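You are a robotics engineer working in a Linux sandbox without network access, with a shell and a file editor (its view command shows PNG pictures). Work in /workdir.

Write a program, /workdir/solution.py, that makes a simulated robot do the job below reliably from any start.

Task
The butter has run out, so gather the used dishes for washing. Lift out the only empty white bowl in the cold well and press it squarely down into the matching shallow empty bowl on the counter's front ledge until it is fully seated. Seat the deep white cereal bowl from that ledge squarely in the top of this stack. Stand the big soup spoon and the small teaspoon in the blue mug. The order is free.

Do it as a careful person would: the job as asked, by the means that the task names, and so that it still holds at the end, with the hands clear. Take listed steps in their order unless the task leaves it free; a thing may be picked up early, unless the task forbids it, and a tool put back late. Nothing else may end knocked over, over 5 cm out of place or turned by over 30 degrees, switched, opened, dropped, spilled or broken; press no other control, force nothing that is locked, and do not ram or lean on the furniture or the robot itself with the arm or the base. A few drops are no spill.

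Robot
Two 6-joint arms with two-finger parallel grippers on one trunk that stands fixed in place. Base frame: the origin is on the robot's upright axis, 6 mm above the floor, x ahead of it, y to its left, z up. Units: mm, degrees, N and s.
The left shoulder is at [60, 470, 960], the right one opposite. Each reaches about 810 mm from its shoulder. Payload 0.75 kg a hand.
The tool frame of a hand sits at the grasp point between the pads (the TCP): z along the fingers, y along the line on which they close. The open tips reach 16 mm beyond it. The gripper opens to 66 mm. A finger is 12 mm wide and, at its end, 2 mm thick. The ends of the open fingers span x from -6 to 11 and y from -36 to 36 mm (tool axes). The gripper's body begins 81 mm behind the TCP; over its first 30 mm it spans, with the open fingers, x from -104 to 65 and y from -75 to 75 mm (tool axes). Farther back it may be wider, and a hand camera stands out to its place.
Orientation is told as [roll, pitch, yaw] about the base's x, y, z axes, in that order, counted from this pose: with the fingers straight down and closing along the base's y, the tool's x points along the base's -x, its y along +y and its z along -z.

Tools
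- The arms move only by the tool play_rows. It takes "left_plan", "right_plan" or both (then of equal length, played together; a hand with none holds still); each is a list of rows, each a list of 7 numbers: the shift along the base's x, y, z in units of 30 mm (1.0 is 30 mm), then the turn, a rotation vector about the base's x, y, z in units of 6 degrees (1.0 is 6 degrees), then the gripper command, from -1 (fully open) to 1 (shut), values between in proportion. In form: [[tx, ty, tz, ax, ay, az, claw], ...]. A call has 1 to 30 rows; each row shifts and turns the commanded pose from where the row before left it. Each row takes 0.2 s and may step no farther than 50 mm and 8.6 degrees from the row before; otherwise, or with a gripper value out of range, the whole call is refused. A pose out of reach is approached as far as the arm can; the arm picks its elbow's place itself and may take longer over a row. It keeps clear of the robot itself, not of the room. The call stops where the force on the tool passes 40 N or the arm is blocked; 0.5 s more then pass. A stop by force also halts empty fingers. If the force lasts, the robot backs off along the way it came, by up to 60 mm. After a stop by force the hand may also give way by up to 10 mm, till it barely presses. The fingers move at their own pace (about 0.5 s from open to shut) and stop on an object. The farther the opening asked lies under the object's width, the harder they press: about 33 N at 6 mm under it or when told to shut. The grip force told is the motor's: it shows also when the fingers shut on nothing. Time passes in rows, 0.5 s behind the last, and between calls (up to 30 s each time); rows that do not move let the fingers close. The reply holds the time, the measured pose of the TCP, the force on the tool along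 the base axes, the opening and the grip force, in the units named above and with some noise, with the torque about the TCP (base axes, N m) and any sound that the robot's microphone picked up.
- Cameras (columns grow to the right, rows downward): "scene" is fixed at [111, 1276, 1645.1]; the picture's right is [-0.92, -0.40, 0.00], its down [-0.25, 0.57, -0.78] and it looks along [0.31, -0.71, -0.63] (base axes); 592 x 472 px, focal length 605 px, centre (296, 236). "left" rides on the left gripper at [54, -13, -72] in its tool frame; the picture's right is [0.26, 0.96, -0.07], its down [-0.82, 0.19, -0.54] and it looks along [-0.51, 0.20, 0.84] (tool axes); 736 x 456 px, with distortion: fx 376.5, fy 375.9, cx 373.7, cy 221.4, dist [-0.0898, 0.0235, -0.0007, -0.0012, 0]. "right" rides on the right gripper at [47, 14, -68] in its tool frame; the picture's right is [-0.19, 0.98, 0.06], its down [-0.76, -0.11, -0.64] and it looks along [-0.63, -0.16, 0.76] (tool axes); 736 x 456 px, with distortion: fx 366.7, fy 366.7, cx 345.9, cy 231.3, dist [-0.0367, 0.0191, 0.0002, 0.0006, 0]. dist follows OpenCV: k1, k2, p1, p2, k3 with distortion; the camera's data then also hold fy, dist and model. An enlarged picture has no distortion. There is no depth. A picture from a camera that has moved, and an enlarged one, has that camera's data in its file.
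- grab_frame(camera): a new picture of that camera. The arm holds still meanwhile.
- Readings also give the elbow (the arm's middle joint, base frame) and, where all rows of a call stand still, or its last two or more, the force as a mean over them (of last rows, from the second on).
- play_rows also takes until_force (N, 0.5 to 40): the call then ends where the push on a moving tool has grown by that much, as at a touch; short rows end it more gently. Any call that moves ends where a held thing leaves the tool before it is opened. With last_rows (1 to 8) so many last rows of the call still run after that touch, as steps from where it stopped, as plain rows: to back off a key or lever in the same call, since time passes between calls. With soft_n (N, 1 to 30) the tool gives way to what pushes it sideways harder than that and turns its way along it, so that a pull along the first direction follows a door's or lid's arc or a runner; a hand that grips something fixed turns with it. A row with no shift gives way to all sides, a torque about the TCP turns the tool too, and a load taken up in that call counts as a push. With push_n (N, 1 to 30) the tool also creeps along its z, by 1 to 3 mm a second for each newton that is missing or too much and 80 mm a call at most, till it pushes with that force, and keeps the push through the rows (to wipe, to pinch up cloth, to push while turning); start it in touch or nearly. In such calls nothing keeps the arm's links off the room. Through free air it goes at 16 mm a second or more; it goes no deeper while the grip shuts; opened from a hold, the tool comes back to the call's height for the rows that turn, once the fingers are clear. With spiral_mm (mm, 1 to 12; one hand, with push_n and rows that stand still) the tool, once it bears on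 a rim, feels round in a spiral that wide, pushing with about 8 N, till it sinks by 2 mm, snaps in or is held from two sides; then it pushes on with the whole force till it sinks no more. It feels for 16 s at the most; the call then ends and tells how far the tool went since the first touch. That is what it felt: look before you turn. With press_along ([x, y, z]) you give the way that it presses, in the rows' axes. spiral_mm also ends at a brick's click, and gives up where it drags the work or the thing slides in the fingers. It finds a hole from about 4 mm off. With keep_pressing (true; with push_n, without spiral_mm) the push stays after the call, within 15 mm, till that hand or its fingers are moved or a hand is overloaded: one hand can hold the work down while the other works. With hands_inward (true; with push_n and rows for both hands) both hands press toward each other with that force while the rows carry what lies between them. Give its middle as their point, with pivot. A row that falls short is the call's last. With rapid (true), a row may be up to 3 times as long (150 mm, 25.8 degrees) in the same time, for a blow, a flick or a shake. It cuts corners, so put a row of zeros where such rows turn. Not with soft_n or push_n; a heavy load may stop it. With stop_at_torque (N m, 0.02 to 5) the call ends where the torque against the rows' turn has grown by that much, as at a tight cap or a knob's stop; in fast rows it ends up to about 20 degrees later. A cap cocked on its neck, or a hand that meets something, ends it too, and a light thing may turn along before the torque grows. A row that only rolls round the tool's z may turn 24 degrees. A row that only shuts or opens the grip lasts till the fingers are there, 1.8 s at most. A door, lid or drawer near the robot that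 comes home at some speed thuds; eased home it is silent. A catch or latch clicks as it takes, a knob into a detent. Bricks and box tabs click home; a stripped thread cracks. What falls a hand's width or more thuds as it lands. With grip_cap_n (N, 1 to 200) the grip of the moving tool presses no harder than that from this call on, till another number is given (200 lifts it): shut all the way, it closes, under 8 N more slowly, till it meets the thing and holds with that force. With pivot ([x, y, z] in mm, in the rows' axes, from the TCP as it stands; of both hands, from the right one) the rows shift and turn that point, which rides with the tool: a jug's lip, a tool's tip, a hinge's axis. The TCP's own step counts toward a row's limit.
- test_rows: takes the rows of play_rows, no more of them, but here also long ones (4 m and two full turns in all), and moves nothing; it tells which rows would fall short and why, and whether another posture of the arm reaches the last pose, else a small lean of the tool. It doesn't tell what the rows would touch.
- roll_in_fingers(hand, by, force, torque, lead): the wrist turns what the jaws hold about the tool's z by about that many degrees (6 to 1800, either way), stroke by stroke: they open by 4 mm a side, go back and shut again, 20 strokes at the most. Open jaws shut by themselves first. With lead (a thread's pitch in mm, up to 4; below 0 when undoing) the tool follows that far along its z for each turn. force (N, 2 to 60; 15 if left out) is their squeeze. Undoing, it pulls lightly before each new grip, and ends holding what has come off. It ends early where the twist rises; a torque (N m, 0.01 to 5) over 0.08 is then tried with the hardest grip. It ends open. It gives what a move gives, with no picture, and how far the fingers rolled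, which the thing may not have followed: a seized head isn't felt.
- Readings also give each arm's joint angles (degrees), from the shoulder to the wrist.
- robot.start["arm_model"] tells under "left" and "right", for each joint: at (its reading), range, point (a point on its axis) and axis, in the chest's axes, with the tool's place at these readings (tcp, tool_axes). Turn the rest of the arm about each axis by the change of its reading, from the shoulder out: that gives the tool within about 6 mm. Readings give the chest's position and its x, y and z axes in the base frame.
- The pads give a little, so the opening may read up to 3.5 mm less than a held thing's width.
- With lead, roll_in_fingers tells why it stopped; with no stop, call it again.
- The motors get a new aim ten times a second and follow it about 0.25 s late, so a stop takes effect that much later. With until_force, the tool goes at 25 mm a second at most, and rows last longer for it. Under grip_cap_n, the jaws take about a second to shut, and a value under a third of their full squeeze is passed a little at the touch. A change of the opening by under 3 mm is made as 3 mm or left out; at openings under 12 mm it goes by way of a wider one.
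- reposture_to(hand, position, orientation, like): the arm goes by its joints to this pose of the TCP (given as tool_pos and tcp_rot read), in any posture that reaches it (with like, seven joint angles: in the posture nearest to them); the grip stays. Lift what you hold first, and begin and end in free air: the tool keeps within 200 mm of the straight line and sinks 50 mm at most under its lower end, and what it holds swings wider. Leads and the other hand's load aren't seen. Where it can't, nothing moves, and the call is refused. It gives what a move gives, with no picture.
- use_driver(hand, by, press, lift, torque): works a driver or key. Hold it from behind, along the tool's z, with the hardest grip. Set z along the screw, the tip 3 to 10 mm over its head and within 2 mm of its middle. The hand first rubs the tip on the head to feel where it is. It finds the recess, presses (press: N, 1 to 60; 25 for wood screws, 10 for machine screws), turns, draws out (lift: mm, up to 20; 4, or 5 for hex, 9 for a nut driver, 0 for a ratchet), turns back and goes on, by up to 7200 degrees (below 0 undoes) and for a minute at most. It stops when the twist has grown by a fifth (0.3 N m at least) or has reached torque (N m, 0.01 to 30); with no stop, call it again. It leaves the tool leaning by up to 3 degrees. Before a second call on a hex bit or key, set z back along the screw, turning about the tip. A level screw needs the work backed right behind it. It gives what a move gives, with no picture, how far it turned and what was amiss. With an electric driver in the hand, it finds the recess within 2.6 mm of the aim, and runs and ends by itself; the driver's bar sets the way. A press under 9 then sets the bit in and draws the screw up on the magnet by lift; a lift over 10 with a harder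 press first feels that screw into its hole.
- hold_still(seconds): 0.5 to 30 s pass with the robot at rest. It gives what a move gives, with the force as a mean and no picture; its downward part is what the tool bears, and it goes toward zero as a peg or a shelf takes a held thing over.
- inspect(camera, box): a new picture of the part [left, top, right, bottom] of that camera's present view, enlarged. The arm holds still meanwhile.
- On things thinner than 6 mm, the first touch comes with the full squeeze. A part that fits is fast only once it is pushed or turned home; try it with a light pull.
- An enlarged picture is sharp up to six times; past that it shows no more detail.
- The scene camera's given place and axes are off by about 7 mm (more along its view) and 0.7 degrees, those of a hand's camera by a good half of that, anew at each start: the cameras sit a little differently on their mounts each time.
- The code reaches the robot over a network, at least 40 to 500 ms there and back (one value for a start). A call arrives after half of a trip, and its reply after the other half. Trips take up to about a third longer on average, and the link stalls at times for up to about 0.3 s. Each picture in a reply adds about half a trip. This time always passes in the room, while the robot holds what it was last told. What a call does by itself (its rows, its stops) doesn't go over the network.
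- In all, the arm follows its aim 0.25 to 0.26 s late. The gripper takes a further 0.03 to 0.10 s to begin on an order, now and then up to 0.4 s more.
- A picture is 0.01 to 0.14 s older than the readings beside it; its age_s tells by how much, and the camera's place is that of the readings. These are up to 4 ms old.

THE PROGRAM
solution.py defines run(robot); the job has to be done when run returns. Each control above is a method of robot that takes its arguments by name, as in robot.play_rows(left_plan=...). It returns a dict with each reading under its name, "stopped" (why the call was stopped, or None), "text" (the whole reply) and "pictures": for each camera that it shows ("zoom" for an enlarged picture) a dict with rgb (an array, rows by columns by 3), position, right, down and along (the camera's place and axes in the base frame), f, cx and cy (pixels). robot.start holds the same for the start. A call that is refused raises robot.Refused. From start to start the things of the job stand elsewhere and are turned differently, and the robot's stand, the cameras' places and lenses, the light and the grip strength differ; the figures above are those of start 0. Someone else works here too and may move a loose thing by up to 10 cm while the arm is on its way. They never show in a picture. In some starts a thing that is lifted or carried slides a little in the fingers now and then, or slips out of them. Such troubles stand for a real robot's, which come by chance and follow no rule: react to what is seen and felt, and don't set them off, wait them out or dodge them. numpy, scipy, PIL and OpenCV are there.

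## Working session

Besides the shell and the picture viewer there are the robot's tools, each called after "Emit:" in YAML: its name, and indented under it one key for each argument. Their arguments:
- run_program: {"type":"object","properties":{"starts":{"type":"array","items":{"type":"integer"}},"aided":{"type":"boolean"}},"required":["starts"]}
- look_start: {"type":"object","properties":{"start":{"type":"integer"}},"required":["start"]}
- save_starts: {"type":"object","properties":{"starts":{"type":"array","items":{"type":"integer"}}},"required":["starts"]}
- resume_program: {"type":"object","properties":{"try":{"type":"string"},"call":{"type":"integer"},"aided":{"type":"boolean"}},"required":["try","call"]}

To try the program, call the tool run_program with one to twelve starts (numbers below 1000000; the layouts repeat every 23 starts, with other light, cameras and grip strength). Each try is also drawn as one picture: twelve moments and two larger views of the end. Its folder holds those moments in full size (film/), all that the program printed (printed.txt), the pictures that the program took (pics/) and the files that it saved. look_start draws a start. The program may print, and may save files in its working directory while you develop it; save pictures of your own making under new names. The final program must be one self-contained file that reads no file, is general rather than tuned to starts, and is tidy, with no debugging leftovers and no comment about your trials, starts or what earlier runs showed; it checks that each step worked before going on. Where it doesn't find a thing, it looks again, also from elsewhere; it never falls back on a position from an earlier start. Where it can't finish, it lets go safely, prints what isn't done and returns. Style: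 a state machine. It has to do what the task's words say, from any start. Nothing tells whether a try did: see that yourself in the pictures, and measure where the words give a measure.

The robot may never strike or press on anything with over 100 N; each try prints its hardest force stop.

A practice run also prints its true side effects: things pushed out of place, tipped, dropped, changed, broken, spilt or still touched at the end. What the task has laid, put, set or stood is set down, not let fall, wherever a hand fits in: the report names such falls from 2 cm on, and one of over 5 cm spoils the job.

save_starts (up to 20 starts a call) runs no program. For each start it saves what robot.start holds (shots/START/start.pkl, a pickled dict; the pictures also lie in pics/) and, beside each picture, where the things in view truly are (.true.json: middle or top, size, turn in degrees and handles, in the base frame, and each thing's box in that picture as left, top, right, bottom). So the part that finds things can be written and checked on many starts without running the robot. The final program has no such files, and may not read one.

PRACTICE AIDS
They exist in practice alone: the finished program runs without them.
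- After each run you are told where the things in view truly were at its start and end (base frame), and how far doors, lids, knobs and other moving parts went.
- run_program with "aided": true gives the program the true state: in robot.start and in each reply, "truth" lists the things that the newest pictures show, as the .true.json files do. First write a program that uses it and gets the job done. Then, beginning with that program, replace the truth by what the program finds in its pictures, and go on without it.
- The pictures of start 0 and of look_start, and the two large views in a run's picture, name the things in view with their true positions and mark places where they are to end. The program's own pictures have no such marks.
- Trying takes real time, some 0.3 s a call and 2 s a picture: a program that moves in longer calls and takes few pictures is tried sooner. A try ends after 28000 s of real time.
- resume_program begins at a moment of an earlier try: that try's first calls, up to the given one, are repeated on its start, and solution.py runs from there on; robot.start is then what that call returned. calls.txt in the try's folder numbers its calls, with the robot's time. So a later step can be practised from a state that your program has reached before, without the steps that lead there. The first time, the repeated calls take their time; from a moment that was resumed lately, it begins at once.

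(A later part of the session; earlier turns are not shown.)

Emit:
run_program:
  starts: [170,171,172,173,174,175,176,177,178,179,180,181]

```text
start 170: the program ran to its end; ended at 403 s after 211 calls; force stops 0; side effects: none; picture: runs/072_start170/film.png
truly, at the start (base frame, mm): butter bowl middle [748.0, 486.0, 794.0], turned -95.0 degrees; spare bowl top [562.0, 470.0, 909.0], turned -86.0 degrees; cereal bowl middle [612.0, 646.0, 937.0], turned 80.0 degrees; butter bowl top [748.0, 486.0, 775.0], turned -95.0 degrees; soup spoon middle [406.0, 224.0, 912.0], turned -99.0 degrees; teaspoon middle [538.0, 80.0, 910.0], turned 165.0 degrees; mug middle [537.0, 307.0, 950.0], turned -26.0 degrees; mug middle [578.0, -581.0, 950.0], turned -117.0 degrees; fridge switch middle [341.0, 282.0, 795.0], turned to 10.0 degrees (shut -10.0, open 10.0); tumbler middle [470.0, -730.0, 945.0], turned -97.0 degrees; fridge thermostat middle [323.0, 198.0, 793.0], turned to -25.0 degrees (shut -75.0, open 75.0); spare bowl middle [562.0, 470.0, 928.0], turned -86.0 degrees; kitchen scale tare button middle [572.0, -280.0, 922.0], slid to -0.0 (shut 0.0, open 2.0)
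truly, at the end (base frame, mm): butter bowl middle [569.0, 466.0, 936.0], turned -70.0 degrees; spare bowl top [569.0, 466.0, 909.0], turned -90.0 degrees; cereal bowl middle [570.0, 465.0, 952.0], turned 51.0 degrees; butter bowl top [569.0, 466.0, 917.0], turned -70.0 degrees; soup spoon middle [548.0, 322.0, 985.0], turned -159.0 degrees; teaspoon middle [547.0, 315.0, 976.0], turned 175.0 degrees; mug middle [537.0, 307.0, 950.0], turned -26.0 degrees; spare bowl middle [569.0, 466.0, 928.0], turned -90.0 degrees; mug middle [578.0, -581.0, 950.0], turned -117.0 degrees; tumbler middle [470.0, -730.0, 945.0], turned -97.0 degrees; kitchen scale tare button middle [572.0, -280.0, 922.0], slid to -0.0 (shut 0.0, open 2.0)
truly, parts that move: fridge switch turns from -10 (shut) to 10 (open) degrees: 10 at the start, 10 to 10 on the way, 10 at the end; fridge thermostat turns from -75 (shut) to 75 (open) degrees: -25 at the start, -25 to -25 on the way, -25 at the end; kitchen scale tare button slides from 0 (shut) to 2 (open) mm: -0 at the start, -0 to -0 on the way, -0 at the end
The butter bowl binds 1.3 mm short of its seat.
All done.

start 171: the program ran to its end; ended at 801 s after 455 calls; force stops 2, the hardest at 46 N; side effects: butter bowl was dropped, not set down; butter bowl was not pressed home; picture: runs/072_start171/film.png
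truly, at the start (base frame, mm): butter bowl middle [611.0, -325.0, 789.0], turned -96.0 degrees; spare bowl top [402.0, -355.0, 904.0], turned -99.0 degrees; cereal bowl middle [422.0, -171.0, 932.0], turned -127.0 degrees; butter bowl top [611.0, -325.0, 770.0], turned -96.0 degrees; soup spoon middle [416.0, -848.0, 907.0], turned 90.0 degrees; teaspoon middle [312.0, -413.0, 905.0], turned -80.0 degrees; mug middle [317.0, -567.0, 945.0], turned -150.0 degrees; spare bowl middle [402.0, -355.0, 923.0], turned -99.0 degrees; side plate middle [374.0, 311.0, 939.0], turned -41.0 degrees; side plate middle [374.0, 311.0, 932.0], turned -46.0 degrees; side plate middle [374.0, 311.0, 926.0], turned -34.0 degrees; side plate middle [374.0, 311.0, 920.0], turned -34.0 degrees; side plate middle [374.0, 311.0, 914.0], turned -40.0 degrees; side plate middle [374.0, 311.0, 908.0], turned -54.0 degrees; side plate middle [660.0, 453.0, 908.0], turned -93.0 degrees; foil lid middle [558.0, -514.0, 825.0], its own corners [[530.0, -517.0, 827.0], [566.0, -543.0, 834.0], [587.0, -511.0, 823.0], [551.0, -488.0, 817.0]], 100% lying open
truly, at the end (base frame, mm): butter bowl middle [667.0, -334.0, 800.0], turned -115.0 degrees; spare bowl top [401.0, -355.0, 904.0], turned -102.0 degrees; cereal bowl middle [402.0, -354.0, 938.0], turned 75.0 degrees; butter bowl top [663.0, -334.0, 819.0], turned -115.0 degrees; soup spoon middle [347.0, -547.0, 981.0], turned -148.0 degrees; teaspoon middle [347.0, -549.0, 966.0], turned -146.0 degrees; mug middle [317.0, -567.0, 945.0], turned -150.0 degrees; spare bowl middle [401.0, -355.0, 923.0], turned -102.0 degrees; side plate middle [374.0, 311.0, 939.0], turned -41.0 degrees; side plate middle [374.0, 311.0, 932.0], turned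 -46.0 degrees; side plate middle [374.0, 311.0, 926.0], turned -34.0 degrees; side plate middle [374.0, 311.0, 920.0], turned -34.0 degrees; side plate middle [374.0, 311.0, 914.0], turned -40.0 degrees; side plate middle [374.0, 311.0, 908.0], turned -54.0 degrees; fridge thermostat middle [215.0, -641.0, 788.0], turned to -25.0 degrees (shut -75.0, open 75.0); foil lid middle [559.0, -514.0, 825.0], its own corners [[530.0, -517.0, 827.0], [567.0, -543.0, 833.0], [587.0, -511.0, 823.0], [551.0, -487.0, 817.0]], 100% lying open
truly, parts that move: plate cupboard drawer slides from 0 (shut) to 475 (open) mm: 0 at the start, 0 to 0 on the way, 0 at the end; fridge switch turns from -10 (shut) to 10 (open) degrees: 10 at the start, 10 to 10 on the way, 10 at the end; fridge thermostat turns from -75 (shut) to 75 (open) degrees: -25 at the start, -25 to -25 on the way, -25 at the end; cold well thermostat turns from -75 (shut) to 75 (open) degrees: -25 at the start, -25 to -25 on the way, -25 at the end
Setback: the right hand has lost its hold
Setback: the butter bowl is not felt at the depth of its seat
Setback: the butter bowl is not felt at the depth of its seat
Setback: the butter bowl is not felt at the depth of its seat
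Setback: the butter bowl is not felt at the depth of its seat
Setback: the butter bowl is not felt at the depth of its seat
Setback: the butter bowl is not felt at the depth of its seat
Setback: the butter bowl is not felt at the depth of its seat
Setback: the butter bowl is not felt at the depth of its seat
Setback: the butter bowl is not felt at the depth of its seat
Setback: the butter bowl is not felt at the depth of its seat
Setback: the butter bowl is not felt at the depth of its seat
Setback: the cereal bowl is not felt at the depth of its seat
Setback: the cereal bowl is not felt at the depth of its seat
Setback: the cereal bowl is not felt at the depth of its seat
Setback: the cereal bowl is not felt at the depth of its seat
Setback: the cereal bowl is not felt at the depth of its seat
Setback: the cereal bowl is not felt at the depth of its seat
Setback: the cereal bowl is not felt at the depth of its seat
Setback: the cereal bowl is not felt at the depth of its seat
Setback: the cereal bowl is not felt at the depth of its seat
Setback: the cereal bowl is not felt at the depth of its seat
Setback: the cereal bowl is not felt at the depth of its seat
Setback: the cereal bowl is not felt at the depth of its seat
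Not done: butter bowl, cereal bowl

start 172: the program ran to its end; ended at 416 s after 220 calls; force stops 0; side effects: none; picture: runs/072_start172/film.png
truly, at the start (base frame, mm): butter bowl middle [622.0, 350.0, 798.0], turned -89.0 degrees; spare bowl top [448.0, 286.0, 913.0], turned -176.0 degrees; cereal bowl middle [455.0, 481.0, 941.0], turned 119.0 degrees; butter bowl top [622.0, 350.0, 779.0], turned -89.0 degrees; soup spoon middle [478.0, -44.0, 916.0], turned 21.0 degrees; teaspoon middle [391.0, 80.0, 914.0], turned -176.0 degrees; spare bowl middle [448.0, 286.0, 932.0], turned -176.0 degrees; cold well thermostat middle [230.0, 494.0, 797.0], turned to -25.0 degrees (shut -75.0, open 75.0); mug middle [522.0, 110.0, 954.0], turned 76.0 degrees; kitchen scale tare button middle [625.0, -441.0, 926.0], slid to -0.0 (shut 0.0, open 2.0); cooling switch middle [229.0, 579.0, 799.0], turned to 10.0 degrees (shut -10.0, open 10.0)
truly, at the end (base frame, mm): butter bowl middle [446.0, 290.0, 940.0], turned -33.0 degrees; cereal bowl middle [446.0, 290.0, 956.0], turned -66.0 degrees; butter bowl top [446.0, 290.0, 921.0], turned -33.0 degrees; soup spoon middle [527.0, 58.0, 997.0], turned 130.0 degrees; teaspoon middle [543.0, 100.0, 980.0], turned -176.0 degrees; spare bowl middle [446.0, 290.0, 932.0], turned -173.0 degrees; kitchen scale tare button middle [625.0, -441.0, 926.0], slid to -0.0 (shut 0.0, open 2.0)
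truly, parts that move: cold well thermostat turns from -75 (shut) to 75 (open) degrees: -25 at the start, -25 to -25 on the way, -25 at the end; kitchen scale tare button slides from 0 (shut) to 2 (open) mm: -0 at the start, -0 to -0 on the way, -0 at the end; cooling switch turns from -10 (shut) to 10 (open) degrees: 10 at the start, 10 to 10 on the way, 10 at the end; fridge thermostat turns from -75 (shut) to 75 (open) degrees: -25 at the start, -25 to -25 on the way, -25 at the end
All done.

start 173: the program ran to its end; ended at 393 s after 243 calls; force stops 0; side effects: none; picture: runs/072_start173/film.png
truly, at the start (base frame, mm): butter bowl middle [619.0, 333.0, 788.0], turned -86.0 degrees; spare bowl top [450.0, 312.0, 903.0], turned -90.0 degrees; cereal bowl middle [437.0, 481.0, 931.0], turned -95.0 degrees; butter bowl top [619.0, 333.0, 769.0], turned -86.0 degrees; soup spoon middle [302.0, 6.0, 906.0], turned 71.0 degrees; mug top [443.0, 130.0, 904.0], turned 54.0 degrees; teaspoon middle [339.0, -176.0, 904.0], turned 31.0 degrees; spare bowl middle [450.0, 312.0, 922.0], turned -90.0 degrees; mug middle [454.0, 145.0, 945.0], turned 54.0 degrees; kitchen scale tare button middle [489.0, -378.0, 916.0], slid to -0.0 (shut 0.0, open 2.0); kitchen scale middle [591.0, -372.0, 906.0], turned -119.0 degrees; foil lid middle [602.0, 213.0, 823.0], its own corners [[581.0, 232.0, 816.0], [587.0, 188.0, 813.0], [622.0, 194.0, 829.0], [615.0, 237.0, 832.0]], 100% lying open; glass cupboard drawer middle [466.0, -528.0, 777.0], slid to 0.0 (shut 0.0, open 475.0); cream cheese portion middle [605.0, 214.0, 815.0], turned -81.0 degrees; foil lid middle [603.0, 183.0, 829.0], its own corners [[578.0, 182.0, 813.0], [594.0, 166.0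, 853.0], [627.0, 184.0, 844.0], [611.0, 200.0, 806.0]], 64% lying open; serving fork middle [599.0, 483.0, 781.0], turned -107.0 degrees
truly, at the end (base frame, mm): butter bowl middle [441.0, 317.0, 931.0], turned -29.0 degrees; spare bowl top [441.0, 317.0, 903.0], turned -89.0 degrees; cereal bowl middle [441.0, 317.0, 946.0], turned -41.0 degrees; soup spoon middle [467.0, 143.0, 978.0], turned -137.0 degrees; teaspoon middle [447.0, 156.0, 970.0], turned -102.0 degrees; spare bowl middle [441.0, 317.0, 922.0], turned -89.0 degrees; kitchen scale middle [591.0, -372.0, 906.0], turned -119.0 degrees; glass cupboard drawer middle [466.0, -528.0, 777.0], slid to 0.0 (shut 0.0, open 475.0); mug middle [454.0, 144.0, 945.0], turned 54.0 degrees
truly, parts that move: kitchen scale tare button slides from 0 (shut) to 2 (open) mm: -0 at the start, -0 to -0 on the way, -0 at the end; glass cupboard drawer slides from 0 (shut) to 475 (open) mm: 0 at the start, 0 to 0 on the way, 0 at the end; fridge thermostat turns from -75 (shut) to 75 (open) degrees: -25 at the start, -25 to -25 on the way, -25 at the end
Setback: the left hand has lost its hold
Setback: the butter bowl is not seen where it was
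All done.

start 174: the program ran to its end; ended at 541 s after 240 calls; force stops 0; side effects: none; picture: runs/072_start174/film.png
truly, at the start (base frame, mm): butter bowl middle [656.0, 171.0, 784.0], turned -85.0 degrees; spare bowl top [442.0, 135.0, 899.0], turned -86.0 degrees; cereal bowl middle [439.0, 309.0, 927.0], turned 28.0 degrees; butter bowl top [656.0, 171.0, 765.0], turned -85.0 degrees; soup spoon middle [348.0, -107.0, 902.0], turned 179.0 degrees; mug top [520.0, -82.0, 900.0], turned 180.0 degrees; teaspoon middle [527.0, -257.0, 900.0], turned 94.0 degrees; spare bowl middle [442.0, 135.0, 918.0], turned -86.0 degrees; mug middle [502.0, -82.0, 941.0], turned 180.0 degrees; fridge switch middle [274.0, -82.0, 786.0], turned to 10.0 degrees (shut -10.0, open 10.0); fridge thermostat middle [268.0, -167.0, 783.0], turned to -25.0 degrees (shut -75.0, open 75.0); cold well thermostat middle [262.0, 353.0, 783.0], turned to -25.0 degrees (shut -75.0, open 75.0); cooling switch middle [268.0, 438.0, 786.0], turned to 10.0 degrees (shut -10.0, open 10.0); foil lid middle [602.0, -19.0, 821.0], its own corners [[574.0, -23.0, 822.0], [612.0, -47.0, 830.0], [630.0, -14.0, 819.0], [593.0, 8.0, 813.0]], 100% lying open; cream cheese portion middle [602.0, -21.0, 813.0], turned -30.0 degrees; foil lid middle [620.0, 54.0, 819.0], its own corners [[599.0, 73.0, 812.0], [605.0, 28.0, 809.0], [641.0, 35.0, 825.0], [633.0, 78.0, 828.0]], 100% lying open
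truly, at the end (base frame, mm): butter bowl middle [656.0, 171.0, 784.0], turned -85.0 degrees; spare bowl top [442.0, 135.0, 899.0], turned -86.0 degrees; cereal bowl middle [439.0, 309.0, 927.0], turned 28.0 degrees; butter bowl top [656.0, 171.0, 765.0], turned -85.0 degrees; soup spoon middle [348.0, -107.0, 902.0], turned 179.0 degrees; mug top [520.0, -82.0, 900.0], turned 180.0 degrees; teaspoon middle [527.0, -257.0, 900.0], turned 94.0 degrees; kitchen scale tare button middle [527.0, -507.0, 912.0], slid to -0.0 (shut 0.0, open 2.0); kitchen scale middle [629.0, -507.0, 902.0], turned -122.0 degrees; spare bowl middle [442.0, 135.0, 918.0], turned -86.0 degrees; side plate middle [394.0, 840.0, 934.0], turned -94.0 degrees; side plate middle [394.0, 840.0, 928.0], turned -99.0 degrees
truly, parts that move: fridge switch turns from -10 (shut) to 10 (open) degrees: 10 at the start, 10 to 10 on the way, 10 at the end; fridge thermostat turns from -75 (shut) to 75 (open) degrees: -25 at the start, -25 to -25 on the way, -25 at the end; cold well thermostat turns from -75 (shut) to 75 (open) degrees: -25 at the start, -25 to -25 on the way, -25 at the end; cooling switch turns from -10 (shut) to 10 (open) degrees: 10 at the start, 10 to 10 on the way, 10 at the end; kitchen scale tare button slides from 0 (shut) to 2 (open) mm: -0 at the start, -0 to -0 on the way, -0 at the end
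Setback: the well's edge is not seen
Setback: the well's edge is not seen
Setback: the well's edge is not seen
Setback: the well's edge is not seen
Setback: the well's edge is not seen
Setback: the well's edge is not seen
Setback: the well's edge is not seen
Setback: the well's edge is not seen
Setback: the well's edge is not seen
Setback: the well's edge is not seen
Setback: the well's edge is not seen
Setback: the well's edge is not seen
Not done: butter bowl, cereal bowl, teaspoon, soup spoon

start 175: the program ran to its end; ended at 1802 s after 562 calls; force stops 0; side effects: none; picture: runs/072_start175/film.png
truly, at the start (base frame, mm): butter bowl middle [636.0, 407.0, 794.0], turned -88.0 degrees; spare bowl top [474.0, 359.0, 909.0], turned 179.0 degrees; cereal bowl middle [437.0, 520.0, 937.0], turned -83.0 degrees; butter bowl top [636.0, 407.0, 775.0], turned -88.0 degrees; soup spoon middle [347.0, 143.0, 912.0], turned -113.0 degrees; teaspoon middle [478.0, -105.0, 910.0], turned -49.0 degrees; spare bowl middle [474.0, 359.0, 928.0], turned 179.0 degrees; mug middle [477.0, 112.0, 950.0], turned -74.0 degrees; kitchen scale tare button middle [575.0, -253.0, 922.0], slid to -0.0 (shut 0.0, open 2.0); glass cupboard drawer middle [528.0, -469.0, 782.0], slid to 0.0 (shut 0.0, open 475.0)
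truly, at the end (base frame, mm): butter bowl middle [474.0, 362.0, 936.0], turned -122.0 degrees; cereal bowl middle [475.0, 362.0, 952.0], turned -69.0 degrees; butter bowl top [474.0, 362.0, 917.0], turned -122.0 degrees; soup spoon middle [504.0, 123.0, 989.0], turned 168.0 degrees; teaspoon middle [478.0, -105.0, 910.0], turned -49.0 degrees; spare bowl middle [474.0, 362.0, 928.0], turned 178.0 degrees; kitchen scale tare button middle [575.0, -253.0, 922.0], slid to -0.0 (shut 0.0, open 2.0); glass cupboard drawer middle [528.0, -469.0, 782.0], slid to 0.0 (shut 0.0, open 475.0); mug middle [477.0, 112.0, 950.0], turned -74.0 degrees
truly, parts that move: kitchen scale tare button slides from 0 (shut) to 2 (open) mm: -0 at the start, -0 to -0 on the way, -0 at the end; glass cupboard drawer slides from 0 (shut) to 475 (open) mm: 0 at the start, 0 to 0 on the way, 0 at the end; fridge switch turns from -10 (shut) to 10 (open) degrees: 10 at the start, 10 to 10 on the way, 10 at the end; fridge thermostat turns from -75 (shut) to 75 (open) degrees: -25 at the start, -25 to -25 on the way, -25 at the end
Setback: the soup spoon is not where it was
Setback: the soup spoon is not where it was
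Setback: the soup spoon is not where it was
Setback: the soup spoon is not where it was
Setback: the soup spoon is not where it was
Setback: the soup spoon is not where it was
Setback: the soup spoon is not where it was
Setback: the soup spoon is not where it was
Setback: the soup spoon is not where it was
All done.

start 176: the program ran to its end; ended at 450 s after 212 calls; force stops 4, the hardest at 40 N; side effects: none; picture: runs/072_start176/film.png
truly, at the start (base frame, mm): butter bowl middle [641.0, 255.0, 799.0], turned -82.0 degrees; spare bowl top [461.0, 204.0, 914.0], turned 109.0 degrees; cereal bowl middle [458.0, 387.0, 942.0], turned 112.0 degrees; butter bowl top [641.0, 255.0, 780.0], turned -82.0 degrees; soup spoon middle [396.0, -105.0, 918.0], turned 102.0 degrees; teaspoon middle [494.0, -207.0, 915.0], turned -62.0 degrees; spare bowl middle [461.0, 204.0, 933.0], turned 109.0 degrees; mug middle [507.0, -61.0, 956.0], turned -170.0 degrees; fridge switch middle [268.0, -14.0, 801.0], turned to 10.0 degrees (shut -10.0, open 10.0); fridge thermostat middle [264.0, -99.0, 798.0], turned to -25.0 degrees (shut -75.0, open 75.0); cold well thermostat middle [245.0, 421.0, 798.0], turned to -25.0 degrees (shut -75.0, open 75.0); foil lid middle [594.0, 57.0, 836.0], its own corners [[566.0, 51.0, 838.0], [605.0, 29.0, 845.0], [623.0, 62.0, 834.0], [585.0, 83.0, 828.0]], 100% lying open; foil lid middle [611.0, 130.0, 834.0], its own corners [[589.0, 148.0, 827.0], [597.0, 103.0, 824.0], [632.0, 111.0, 840.0], [623.0, 154.0, 843.0]], 100% lying open; foil lid middle [613.0, 100.0, 840.0], its own corners [[588.0, 98.0, 825.0], [604.0, 82.0, 864.0], [637.0, 102.0, 855.0], [620.0, 116.0, 818.0]], 64% lying open; cream cheese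 portion middle [594.0, 54.0, 828.0], turned -29.0 degrees; cream cheese portion middle [614.0, 131.0, 826.0], turned -78.0 degrees
truly, at the end (base frame, mm): butter bowl middle [467.0, 198.0, 942.0], turned -50.0 degrees; spare bowl top [467.0, 198.0, 914.0], turned 110.0 degrees; cereal bowl middle [468.0, 198.0, 957.0], turned 180.0 degrees; butter bowl top [467.0, 198.0, 923.0], turned -50.0 degrees; soup spoon middle [548.0, -45.0, 989.0], turned -144.0 degrees; mug top [525.0, -58.0, 915.0], turned -170.0 degrees; teaspoon middle [517.0, -33.0, 982.0], turned -62.0 degrees; spare bowl middle [467.0, 198.0, 933.0], turned 110.0 degrees
truly, parts that move: fridge switch turns from -10 (shut) to 10 (open) degrees: 10 at the start, 10 to 10 on the way, 10 at the end; fridge thermostat turns from -75 (shut) to 75 (open) degrees: -25 at the start, -25 to -25 on the way, -25 at the end; cold well thermostat turns from -75 (shut) to 75 (open) degrees: -25 at the start, -25 to -25 on the way, -25 at the end; glass cupboard drawer slides from 0 (shut) to 475 (open) mm: 0 at the start, 0 to 0 on the way, 0 at the end
The butter bowl binds 1.3 mm short of its seat.
All done.

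start 177: the program ran to its end; ended at 352 s after 220 calls; force stops 5, the hardest at 40 N; side effects: none; picture: runs/072_start177/film.png
truly, at the start (base frame, mm): butter bowl middle [641.0, 556.0, 784.0], turned -84.0 degrees; spare bowl top [438.0, 483.0, 899.0], turned -86.0 degrees; cereal bowl middle [425.0, 677.0, 927.0], turned 51.0 degrees; butter bowl top [641.0, 556.0, 765.0], turned -84.0 degrees; soup spoon middle [344.0, 301.0, 902.0], turned -78.0 degrees; teaspoon middle [510.0, 37.0, 900.0], turned 26.0 degrees; spare bowl middle [438.0, 483.0, 918.0], turned -86.0 degrees; mug middle [536.0, 236.0, 940.0], turned 74.0 degrees; fridge switch middle [293.0, 258.0, 786.0], turned to 10.0 degrees (shut -10.0, open 10.0)
truly, at the end (base frame, mm): butter bowl middle [445.0, 485.0, 926.0], turned -45.0 degrees; spare bowl top [445.0, 485.0, 899.0], turned -85.0 degrees; cereal bowl middle [446.0, 486.0, 942.0], turned -20.0 degrees; butter bowl top [445.0, 485.0, 907.0], turned -45.0 degrees; soup spoon middle [526.0, 195.0, 973.0], turned 79.0 degrees; teaspoon middle [536.0, 193.0, 967.0], turned 94.0 degrees; spare bowl middle [445.0, 485.0, 918.0], turned -85.0 degrees; mug middle [536.0, 236.0, 940.0], turned 74.0 degrees
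truly, parts that move: fridge switch turns from -10 (shut) to 10 (open) degrees: 10 at the start, 10 to 10 on the way, 10 at the end; cold well thermostat turns from -75 (shut) to 75 (open) degrees: -25 at the start, -25 to -25 on the way, -25 at the end; cooling switch turns from -10 (shut) to 10 (open) degrees: 10 at the start, 10 to 10 on the way, 10 at the end; kitchen scale tare button slides from 0 (shut) to 2 (open) mm: -0 at the start, -0 to -0 on the way, -0 at the end; glass cupboard drawer slides from 0 (shut) to 475 (open) mm: 0 at the start, 0 to 0 on the way, 0 at the end; fridge thermostat turns from -75 (shut) to 75 (open) degrees: -25 at the start, -25 to -25 on the way, -25 at the end
The butter bowl binds 1.2 mm short of its seat.
Setback: the teaspoon is not seen where it was
All done.

start 178: the program ran to its end; ended at 425 s after 247 calls; force stops 1, the hardest at 40 N; side effects: none; picture: runs/072_start178/film.png
truly, at the start (base frame, mm): butter bowl middle [663.0, 396.0, 794.0], turned -96.0 degrees; spare bowl top [416.0, 372.0, 909.0], turned -9.0 degrees; cereal bowl middle [477.0, 547.0, 937.0], turned 137.0 degrees; butter bowl top [663.0, 396.0, 775.0], turned -96.0 degrees; soup spoon middle [335.0, -31.0, 912.0], turned 78.0 degrees; teaspoon middle [335.0, 184.0, 910.0], turned -75.0 degrees; spare bowl middle [416.0, 372.0, 928.0], turned -9.0 degrees; kitchen scale tare button middle [557.0, -423.0, 922.0], slid to -0.0 (shut 0.0, open 2.0); mug middle [495.0, 126.0, 950.0], turned -5.0 degrees; mug middle [567.0, -686.0, 950.0], turned -113.0 degrees; fridge switch middle [269.0, 159.0, 795.0], turned to 10.0 degrees (shut -10.0, open 10.0); glass cupboard drawer middle [455.0, -461.0, 783.0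], slid to 0.0 (shut 0.0, open 475.0); kitchen scale middle [606.0, -333.0, 912.0], turned -61.0 degrees; fridge thermostat middle [258.0, 74.0, 793.0], turned to -25.0 degrees (shut -75.0, open 75.0)
truly, at the end (base frame, mm): butter bowl middle [420.0, 372.0, 936.0], turned -81.0 degrees; spare bowl top [420.0, 372.0, 909.0], turned -21.0 degrees; cereal bowl middle [420.0, 372.0, 952.0], turned 154.0 degrees; butter bowl top [420.0, 372.0, 917.0], turned -81.0 degrees; soup spoon middle [482.0, 100.0, 985.0], turned 114.0 degrees; teaspoon middle [501.0, 133.0, 976.0], turned -162.0 degrees; spare bowl middle [420.0, 372.0, 928.0], turned -21.0 degrees; kitchen scale tare button middle [557.0, -423.0, 922.0], slid to -0.0 (shut 0.0, open 2.0); glass cupboard drawer middle [455.0, -461.0, 783.0], slid to 0.0 (shut 0.0, open 475.0); kitchen scale middle [606.0, -333.0, 912.0], turned -61.0 degrees; mug middle [495.0, 126.0, 950.0], turned -5.0 degrees
truly, parts that move: kitchen scale tare button slides from 0 (shut) to 2 (open) mm: -0 at the start, -0 to -0 on the way, -0 at the end; fridge switch turns from -10 (shut) to 10 (open) degrees: 10 at the start, 10 to 10 on the way, 10 at the end; glass cupboard drawer slides from 0 (shut) to 475 (open) mm: 0 at the start, 0 to 0 on the way, 0 at the end; fridge thermostat turns from -75 (shut) to 75 (open) degrees: -25 at the start, -25 to -25 on the way, -25 at the end; cold well thermostat turns from -75 (shut) to 75 (open) degrees: -25 at the start, -25 to -25 on the way, -25 at the end; cooling switch turns from -10 (shut) to 10 (open) degrees: 10 at the start, 10 to 10 on the way, 10 at the end
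The butter bowl binds 1.9 mm short of its seat.
All done.

start 179: the program ran to its end; ended at 415 s after 209 calls; force stops 0; side effects: none; picture: runs/072_start179/film.png
truly, at the start (base frame, mm): butter bowl middle [636.0, -279.0, 798.0], turned -102.0 degrees; spare bowl top [400.0, -309.0, 913.0], turned -91.0 degrees; cereal bowl middle [446.0, -124.0, 941.0], turned 74.0 degrees; butter bowl top [636.0, -279.0, 779.0], turned -102.0 degrees; soup spoon middle [278.0, -509.0, 916.0], turned 107.0 degrees; teaspoon middle [400.0, -704.0, 914.0], turned -57.0 degrees; side plate middle [472.0, 412.0, 948.0], turned -102.0 degrees; side plate middle [472.0, 413.0, 942.0], turned -107.0 degrees; side plate middle [472.0, 413.0, 935.0], turned -95.0 degrees; side plate middle [472.0, 413.0, 929.0], turned -94.0 degrees; mug middle [435.0, -492.0, 954.0], turned 156.0 degrees; side plate middle [472.0, 413.0, 923.0], turned -101.0 degrees; side plate middle [472.0, 413.0, 917.0], turned -114.0 degrees; spare bowl middle [400.0, -309.0, 932.0], turned -91.0 degrees; plate cupboard drawer middle [561.0, 453.0, 787.0], slid to 0.0 (shut 0.0, open 475.0); foil lid middle [569.0, -465.0, 834.0], its own corners [[540.0, -466.0, 836.0], [575.0, -494.0, 844.0], [597.0, -464.0, 833.0], [563.0, -438.0, 826.0]], 100% lying open
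truly, at the end (base frame, mm): butter bowl middle [398.0, -306.0, 940.0], turned -51.0 degrees; spare bowl top [398.0, -307.0, 913.0], turned -91.0 degrees; cereal bowl middle [399.0, -307.0, 956.0], turned 85.0 degrees; butter bowl top [398.0, -306.0, 922.0], turned -51.0 degrees; soup spoon middle [473.0, -508.0, 986.0], turned 156.0 degrees; teaspoon middle [472.0, -517.0, 981.0], turned 143.0 degrees; mug middle [435.0, -492.0, 954.0], turned 156.0 degrees; side plate middle [472.0, 412.0, 948.0], turned -102.0 degrees; side plate middle [472.0, 413.0, 942.0], turned -107.0 degrees; side plate middle [472.0, 413.0, 935.0], turned -95.0 degrees; side plate middle [472.0, 413.0, 929.0], turned -94.0 degrees; side plate middle [472.0, 413.0, 923.0], turned -101.0 degrees; spare bowl middle [398.0, -307.0, 932.0], turned -91.0 degrees; side plate middle [472.0, 413.0, 917.0], turned -114.0 degrees; foil lid middle [569.0, -465.0, 834.0], its own corners [[540.0, -466.0, 836.0], [575.0, -494.0, 843.0], [597.0, -464.0, 833.0], [563.0, -438.0, 827.0]], 100% lying open; foil lid middle [593.0, -425.0, 838.0], its own corners [[569.0, -423.0, 823.0], [582.0, -442.0, 862.0], [618.0, -427.0, 853.0], [603.0, -410.0, 816.0]], 65% lying open
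truly, parts that move: plate cupboard drawer slides from 0 (shut) to 475 (open) mm: 0 at the start, 0 to 0 on the way, 0 at the end; kitchen scale tare button slides from 0 (shut) to 2 (open) mm: -0 at the start, -0 to -0 on the way, -0 at the end; fridge thermostat turns from -75 (shut) to 75 (open) degrees: -25 at the start, -25 to -25 on the way, -25 at the end; fridge switch turns from -10 (shut) to 10 (open) degrees: 10 at the start, 10 to 10 on the way, 10 at the end
Setback: the cereal bowl is not seen where it was
All done.

start 180: the program ran to its end; ended at 356 s after 202 calls; force stops 5, the hardest at 40 N; side effects: none; picture: runs/072_start180/film.png
truly, at the start (base frame, mm): butter bowl middle [690.0, 643.0, 797.0], turned -87.0 degrees; spare bowl top [518.0, 607.0, 912.0], turned -78.0 degrees; cereal bowl middle [508.0, 803.0, 940.0], turned -88.0 degrees; butter bowl top [690.0, 643.0, 778.0], turned -87.0 degrees; soup spoon middle [341.0, 442.0, 916.0], turned -92.0 degrees; teaspoon middle [452.0, 169.0, 913.0], turned -78.0 degrees; tumbler middle [506.0, -586.0, 949.0], turned -93.0 degrees; tumbler middle [501.0, -696.0, 949.0], turned -93.0 degrees; mug middle [604.0, -431.0, 954.0], turned -113.0 degrees; cold well thermostat middle [325.0, 850.0, 796.0], turned to -25.0 degrees (shut -75.0, open 75.0)
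truly, at the end (base frame, mm): butter bowl middle [522.0, 608.0, 940.0], turned 104.0 degrees; spare bowl top [522.0, 608.0, 912.0], turned -76.0 degrees; cereal bowl middle [522.0, 609.0, 955.0], turned -105.0 degrees; butter bowl top [522.0, 608.0, 921.0], turned 104.0 degrees; soup spoon middle [542.0, 408.0, 986.0], turned 158.0 degrees; teaspoon middle [544.0, 430.0, 979.0], turned -156.0 degrees; mug middle [503.0, 425.0, 954.0], turned 172.0 degrees; tumbler middle [506.0, -586.0, 949.0], turned -93.0 degrees; spare bowl middle [522.0, 608.0, 931.0], turned -76.0 degrees; tumbler middle [501.0, -696.0, 949.0], turned -93.0 degrees; mug middle [604.0, -431.0, 954.0], turned -113.0 degrees
truly, parts that move: cold well thermostat turns from -75 (shut) to 75 (open) degrees: -25 at the start, -25 to -25 on the way, -25 at the end; fridge switch turns from -10 (shut) to 10 (open) degrees: 10 at the start, 10 to 10 on the way, 10 at the end; kitchen scale tare button slides from 0 (shut) to 2 (open) mm: -0 at the start, -0 to -0 on the way, -0 at the end; fridge thermostat turns from -75 (shut) to 75 (open) degrees: -25 at the start, -25 to -25 on the way, -25 at the end
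The butter bowl binds 1.3 mm short of its seat.
All done.

start 181: the program ran to its end; ended at 335 s after 198 calls; force stops 2, the hardest at 40 N; side effects: none; picture: runs/072_start181/film.png
truly, at the start (base frame, mm): butter bowl middle [608.0, 589.0, 799.0], turned -89.0 degrees; spare bowl top [404.0, 543.0, 914.0], turned -87.0 degrees; cereal bowl middle [410.0, 727.0, 942.0], turned 173.0 degrees; butter bowl top [608.0, 589.0, 780.0], turned -89.0 degrees; soup spoon middle [319.0, 357.0, 917.0], turned 73.0 degrees; teaspoon middle [339.0, 189.0, 915.0], turned -95.0 degrees; mug middle [436.0, 314.0, 955.0], turned -108.0 degrees; spare bowl middle [404.0, 543.0, 933.0], turned -87.0 degrees; tumbler middle [574.0, -659.0, 957.0], turned -85.0 degrees; mug middle [651.0, -492.0, 955.0], turned -105.0 degrees; foil lid middle [572.0, 394.0, 835.0], its own corners [[544.0, 387.0, 837.0], [584.0, 366.0, 844.0], [600.0, 400.0, 834.0], [561.0, 419.0, 827.0]], 100% lying open; cream cheese portion middle [572.0, 391.0, 827.0], turned -26.0 degrees; foil lid middle [588.0, 437.0, 839.0], its own corners [[564.0, 434.0, 824.0], [581.0, 419.0, 864.0], [613.0, 441.0, 855.0], [595.0, 454.0, 817.0]], 64% lying open; cream cheese portion middle [592.0, 431.0, 835.0], turned -38.0 degrees; kitchen scale tare button middle [586.0, -228.0, 927.0], slid to -0.0 (shut 0.0, open 2.0); cream cheese portion middle [609.0, 395.0, 836.0], turned 62.0 degrees
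truly, at the end (base frame, mm): butter bowl middle [409.0, 547.0, 941.0], turned -40.0 degrees; cereal bowl middle [410.0, 548.0, 957.0], turned 143.0 degrees; soup spoon middle [467.0, 355.0, 996.0], turned -154.0 degrees; mug top [442.0, 331.0, 915.0], turned -108.0 degrees; teaspoon middle [461.0, 312.0, 982.0], turned 133.0 degrees; spare bowl middle [409.0, 547.0, 933.0], turned -80.0 degrees; mug middle [436.0, 314.0, 955.0], turned -108.0 degrees; tumbler middle [574.0, -659.0, 957.0], turned -85.0 degrees; mug middle [651.0, -492.0, 955.0], turned -105.0 degrees; foil lid middle [572.0, 394.0, 835.0], its own corners [[544.0, 387.0, 837.0], [584.0, 366.0, 844.0], [600.0, 400.0, 833.0], [561.0, 419.0, 827.0]], 100% lying open; foil lid middle [588.0, 438.0, 839.0], its own corners [[564.0, 435.0, 824.0], [581.0, 419.0, 863.0], [613.0, 440.0, 854.0], [595.0, 455.0, 817.0]], 65% lying open; foil lid middle [585.0, 467.0, 833.0], its own corners [[563.0, 485.0, 827.0], [572.0, 440.0, 824.0], [607.0, 450.0, 840.0], [596.0, 492.0, 842.0]], 100% lying open; cream cheese portion middle [572.0, 391.0, 827.0], turned -26.0 degrees; cream cheese portion middle [591.0, 431.0, 835.0], turned -39.0 degrees; foil lid middle [601.0, 399.0, 836.0], its own corners [[592.0, 383.0, 858.0], [613.0, 423.0, 852.0], [611.0, 415.0, 814.0], [591.0, 377.0, 821.0]], 22% lying open; kitchen scale tare button middle [586.0, -228.0, 927.0], slid to -0.0 (shut 0.0, open 2.0)
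truly, parts that move: kitchen scale tare button slides from 0 (shut) to 2 (open) mm: -0 at the start, -0 to -0 on the way, -0 at the end; cold well thermostat turns from -75 (shut) to 75 (open) degrees: -25 at the start, -25 to -25 on the way, -25 at the end
The butter bowl binds 2.7 mm short of its seat.
All done.
```

```bash
cd /workdir; md5sum solution.py solution_072.py; for s in 171 174 175; do echo == $s; ls runs/072_start$s runs/072_start$s/pics | head -70 | tr '\n' ' '; echo; done; head -30 runs/072_start174/calls.txt | cut -c1-150
```

```text
90128ebee00729b00eaced0ae984604c  solution.py
90128ebee00729b00eaced0ae984604c  solution_072.py
== 171
runs/072_start171: calls.txt film film.png pics printed.txt solution.py  runs/072_start171/pics: 000_left.json 000_left.png 000_right.json 000_right.png 000_scene.json 000_scene.png 001_scene.json 001_scene.png 002_zoom.json 002_zoom.png 003_zoom.json 003_zoom.png 004_zoom.json 004_zoom.png 005_zoom.json 005_zoom.png 006_zoom.json 006_zoom.png 010_right.json 010_right.png 012_right.json 012_right.png 015_right.json 015_right.png 018_right.json 018_right.png 020_right.json 020_right.png 023_right.json 023_right.png 025_zoom.json 025_zoom.png 036_right.json 036_right.png 042_zoom.json 042_zoom.png 059_zoom.json 059_zoom.png 060_zoom.json 060_zoom.png 061_zoom.json 061_zoom.png 063_zoom.json 063_zoom.png 066_right.json 066_right.png 069_right.json 069_right.png 072_right.json 072_right.png 075_right.json 075_right.png 078_zoom.json 078_zoom.png 088_zoom.json 088_zoom.png 104_zoom.json 104_zoom.png 114_zoom.json 114_zoom.png 125_zoom.json 
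== 174
runs/072_start174: calls.txt film film.png pics printed.txt solution.py  runs/072_start174/pics: 000_left.json 000_left.png 000_right.json 000_right.png 000_scene.json 000_scene.png 001_scene.json 001_scene.png 002_zoom.json 002_zoom.png 003_zoom.json 003_zoom.png 004_zoom.json 004_zoom.png 005_zoom.json 005_zoom.png 006_zoom.json 006_zoom.png 010_left.json 010_left.png 013_left.json 013_left.png 015_left.json 015_left.png 018_left.json 018_left.png 021_left.json 021_left.png 024_left.json 024_left.png 025_scene.json 025_scene.png 026_zoom.json 026_zoom.png 027_zoom.json 027_zoom.png 028_zoom.json 028_zoom.png 029_zoom.json 029_zoom.png 030_zoom.json 030_zoom.png 032_left.json 032_left.png 037_left.json 037_left.png 040_left.json 040_left.png 043_left.json 043_left.png 046_left.json 046_left.png 050_left.json 050_left.png 051_scene.json 051_scene.png 052_zoom.json 052_zoom.png 053_zoom.json 053_zoom.png 054_zoom.json 
== 175
runs/072_start175: calls.txt film film.png pics printed.txt solution.py  runs/072_start175/pics: 000_left.json 000_left.png 000_right.json 000_right.png 000_scene.json 000_scene.png 001_scene.json 001_scene.png 002_zoom.json 002_zoom.png 003_zoom.json 003_zoom.png 004_zoom.json 004_zoom.png 005_zoom.json 005_zoom.png 006_zoom.json 006_zoom.png 009_left.json 009_left.png 011_left.json 011_left.png 014_left.json 014_left.png 017_left.json 017_left.png 019_left.json 019_left.png 022_left.json 022_left.png 025_zoom.json 025_zoom.png 036_left.json 036_left.png 042_zoom.json 042_zoom.png 057_zoom.json 057_zoom.png 071_zoom.json 071_zoom.png 093_zoom.json 093_zoom.png 103_zoom.json 103_zoom.png 105_left.json 105_left.png 111_zoom.json 111_zoom.png 122_zoom.json 122_zoom.png 135_zoom.json 135_zoom.png 145_zoom.json 145_zoom.png 146_zoom.json 146_zoom.png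 147_zoom.json 147_zoom.png 150_left.json 150_left.png 152_left.json 
1 0.2 s grab_frame
2 2.4 s inspect
3 2.8 s inspect
4 3.1 s inspect
5 3.5 s inspect
6 3.9 s inspect
7 8.9 s play_rows
8 11.6 s play_rows
9 11.8 s grab_frame
10 17.5 s play_rows
11 17.7 s grab_frame
12 22.3 s play_rows
13 22.5 s grab_frame
14 26.2 s play_rows
15 26.4 s grab_frame
16 31.2 s play_rows
17 31.4 s grab_frame
18 37.2 s play_rows
19 37.4 s grab_frame
20 38.1 s grab_frame
21 38.5 s inspect
22 38.9 s inspect
23 39.3 s inspect
24 39.8 s inspect
25 40.2 s inspect
26 43.0 s play_rows
27 43.2 s grab_frame
28 50.4 s play_rows
29 52.1 s play_rows
30 52.3 s grab_frame
```

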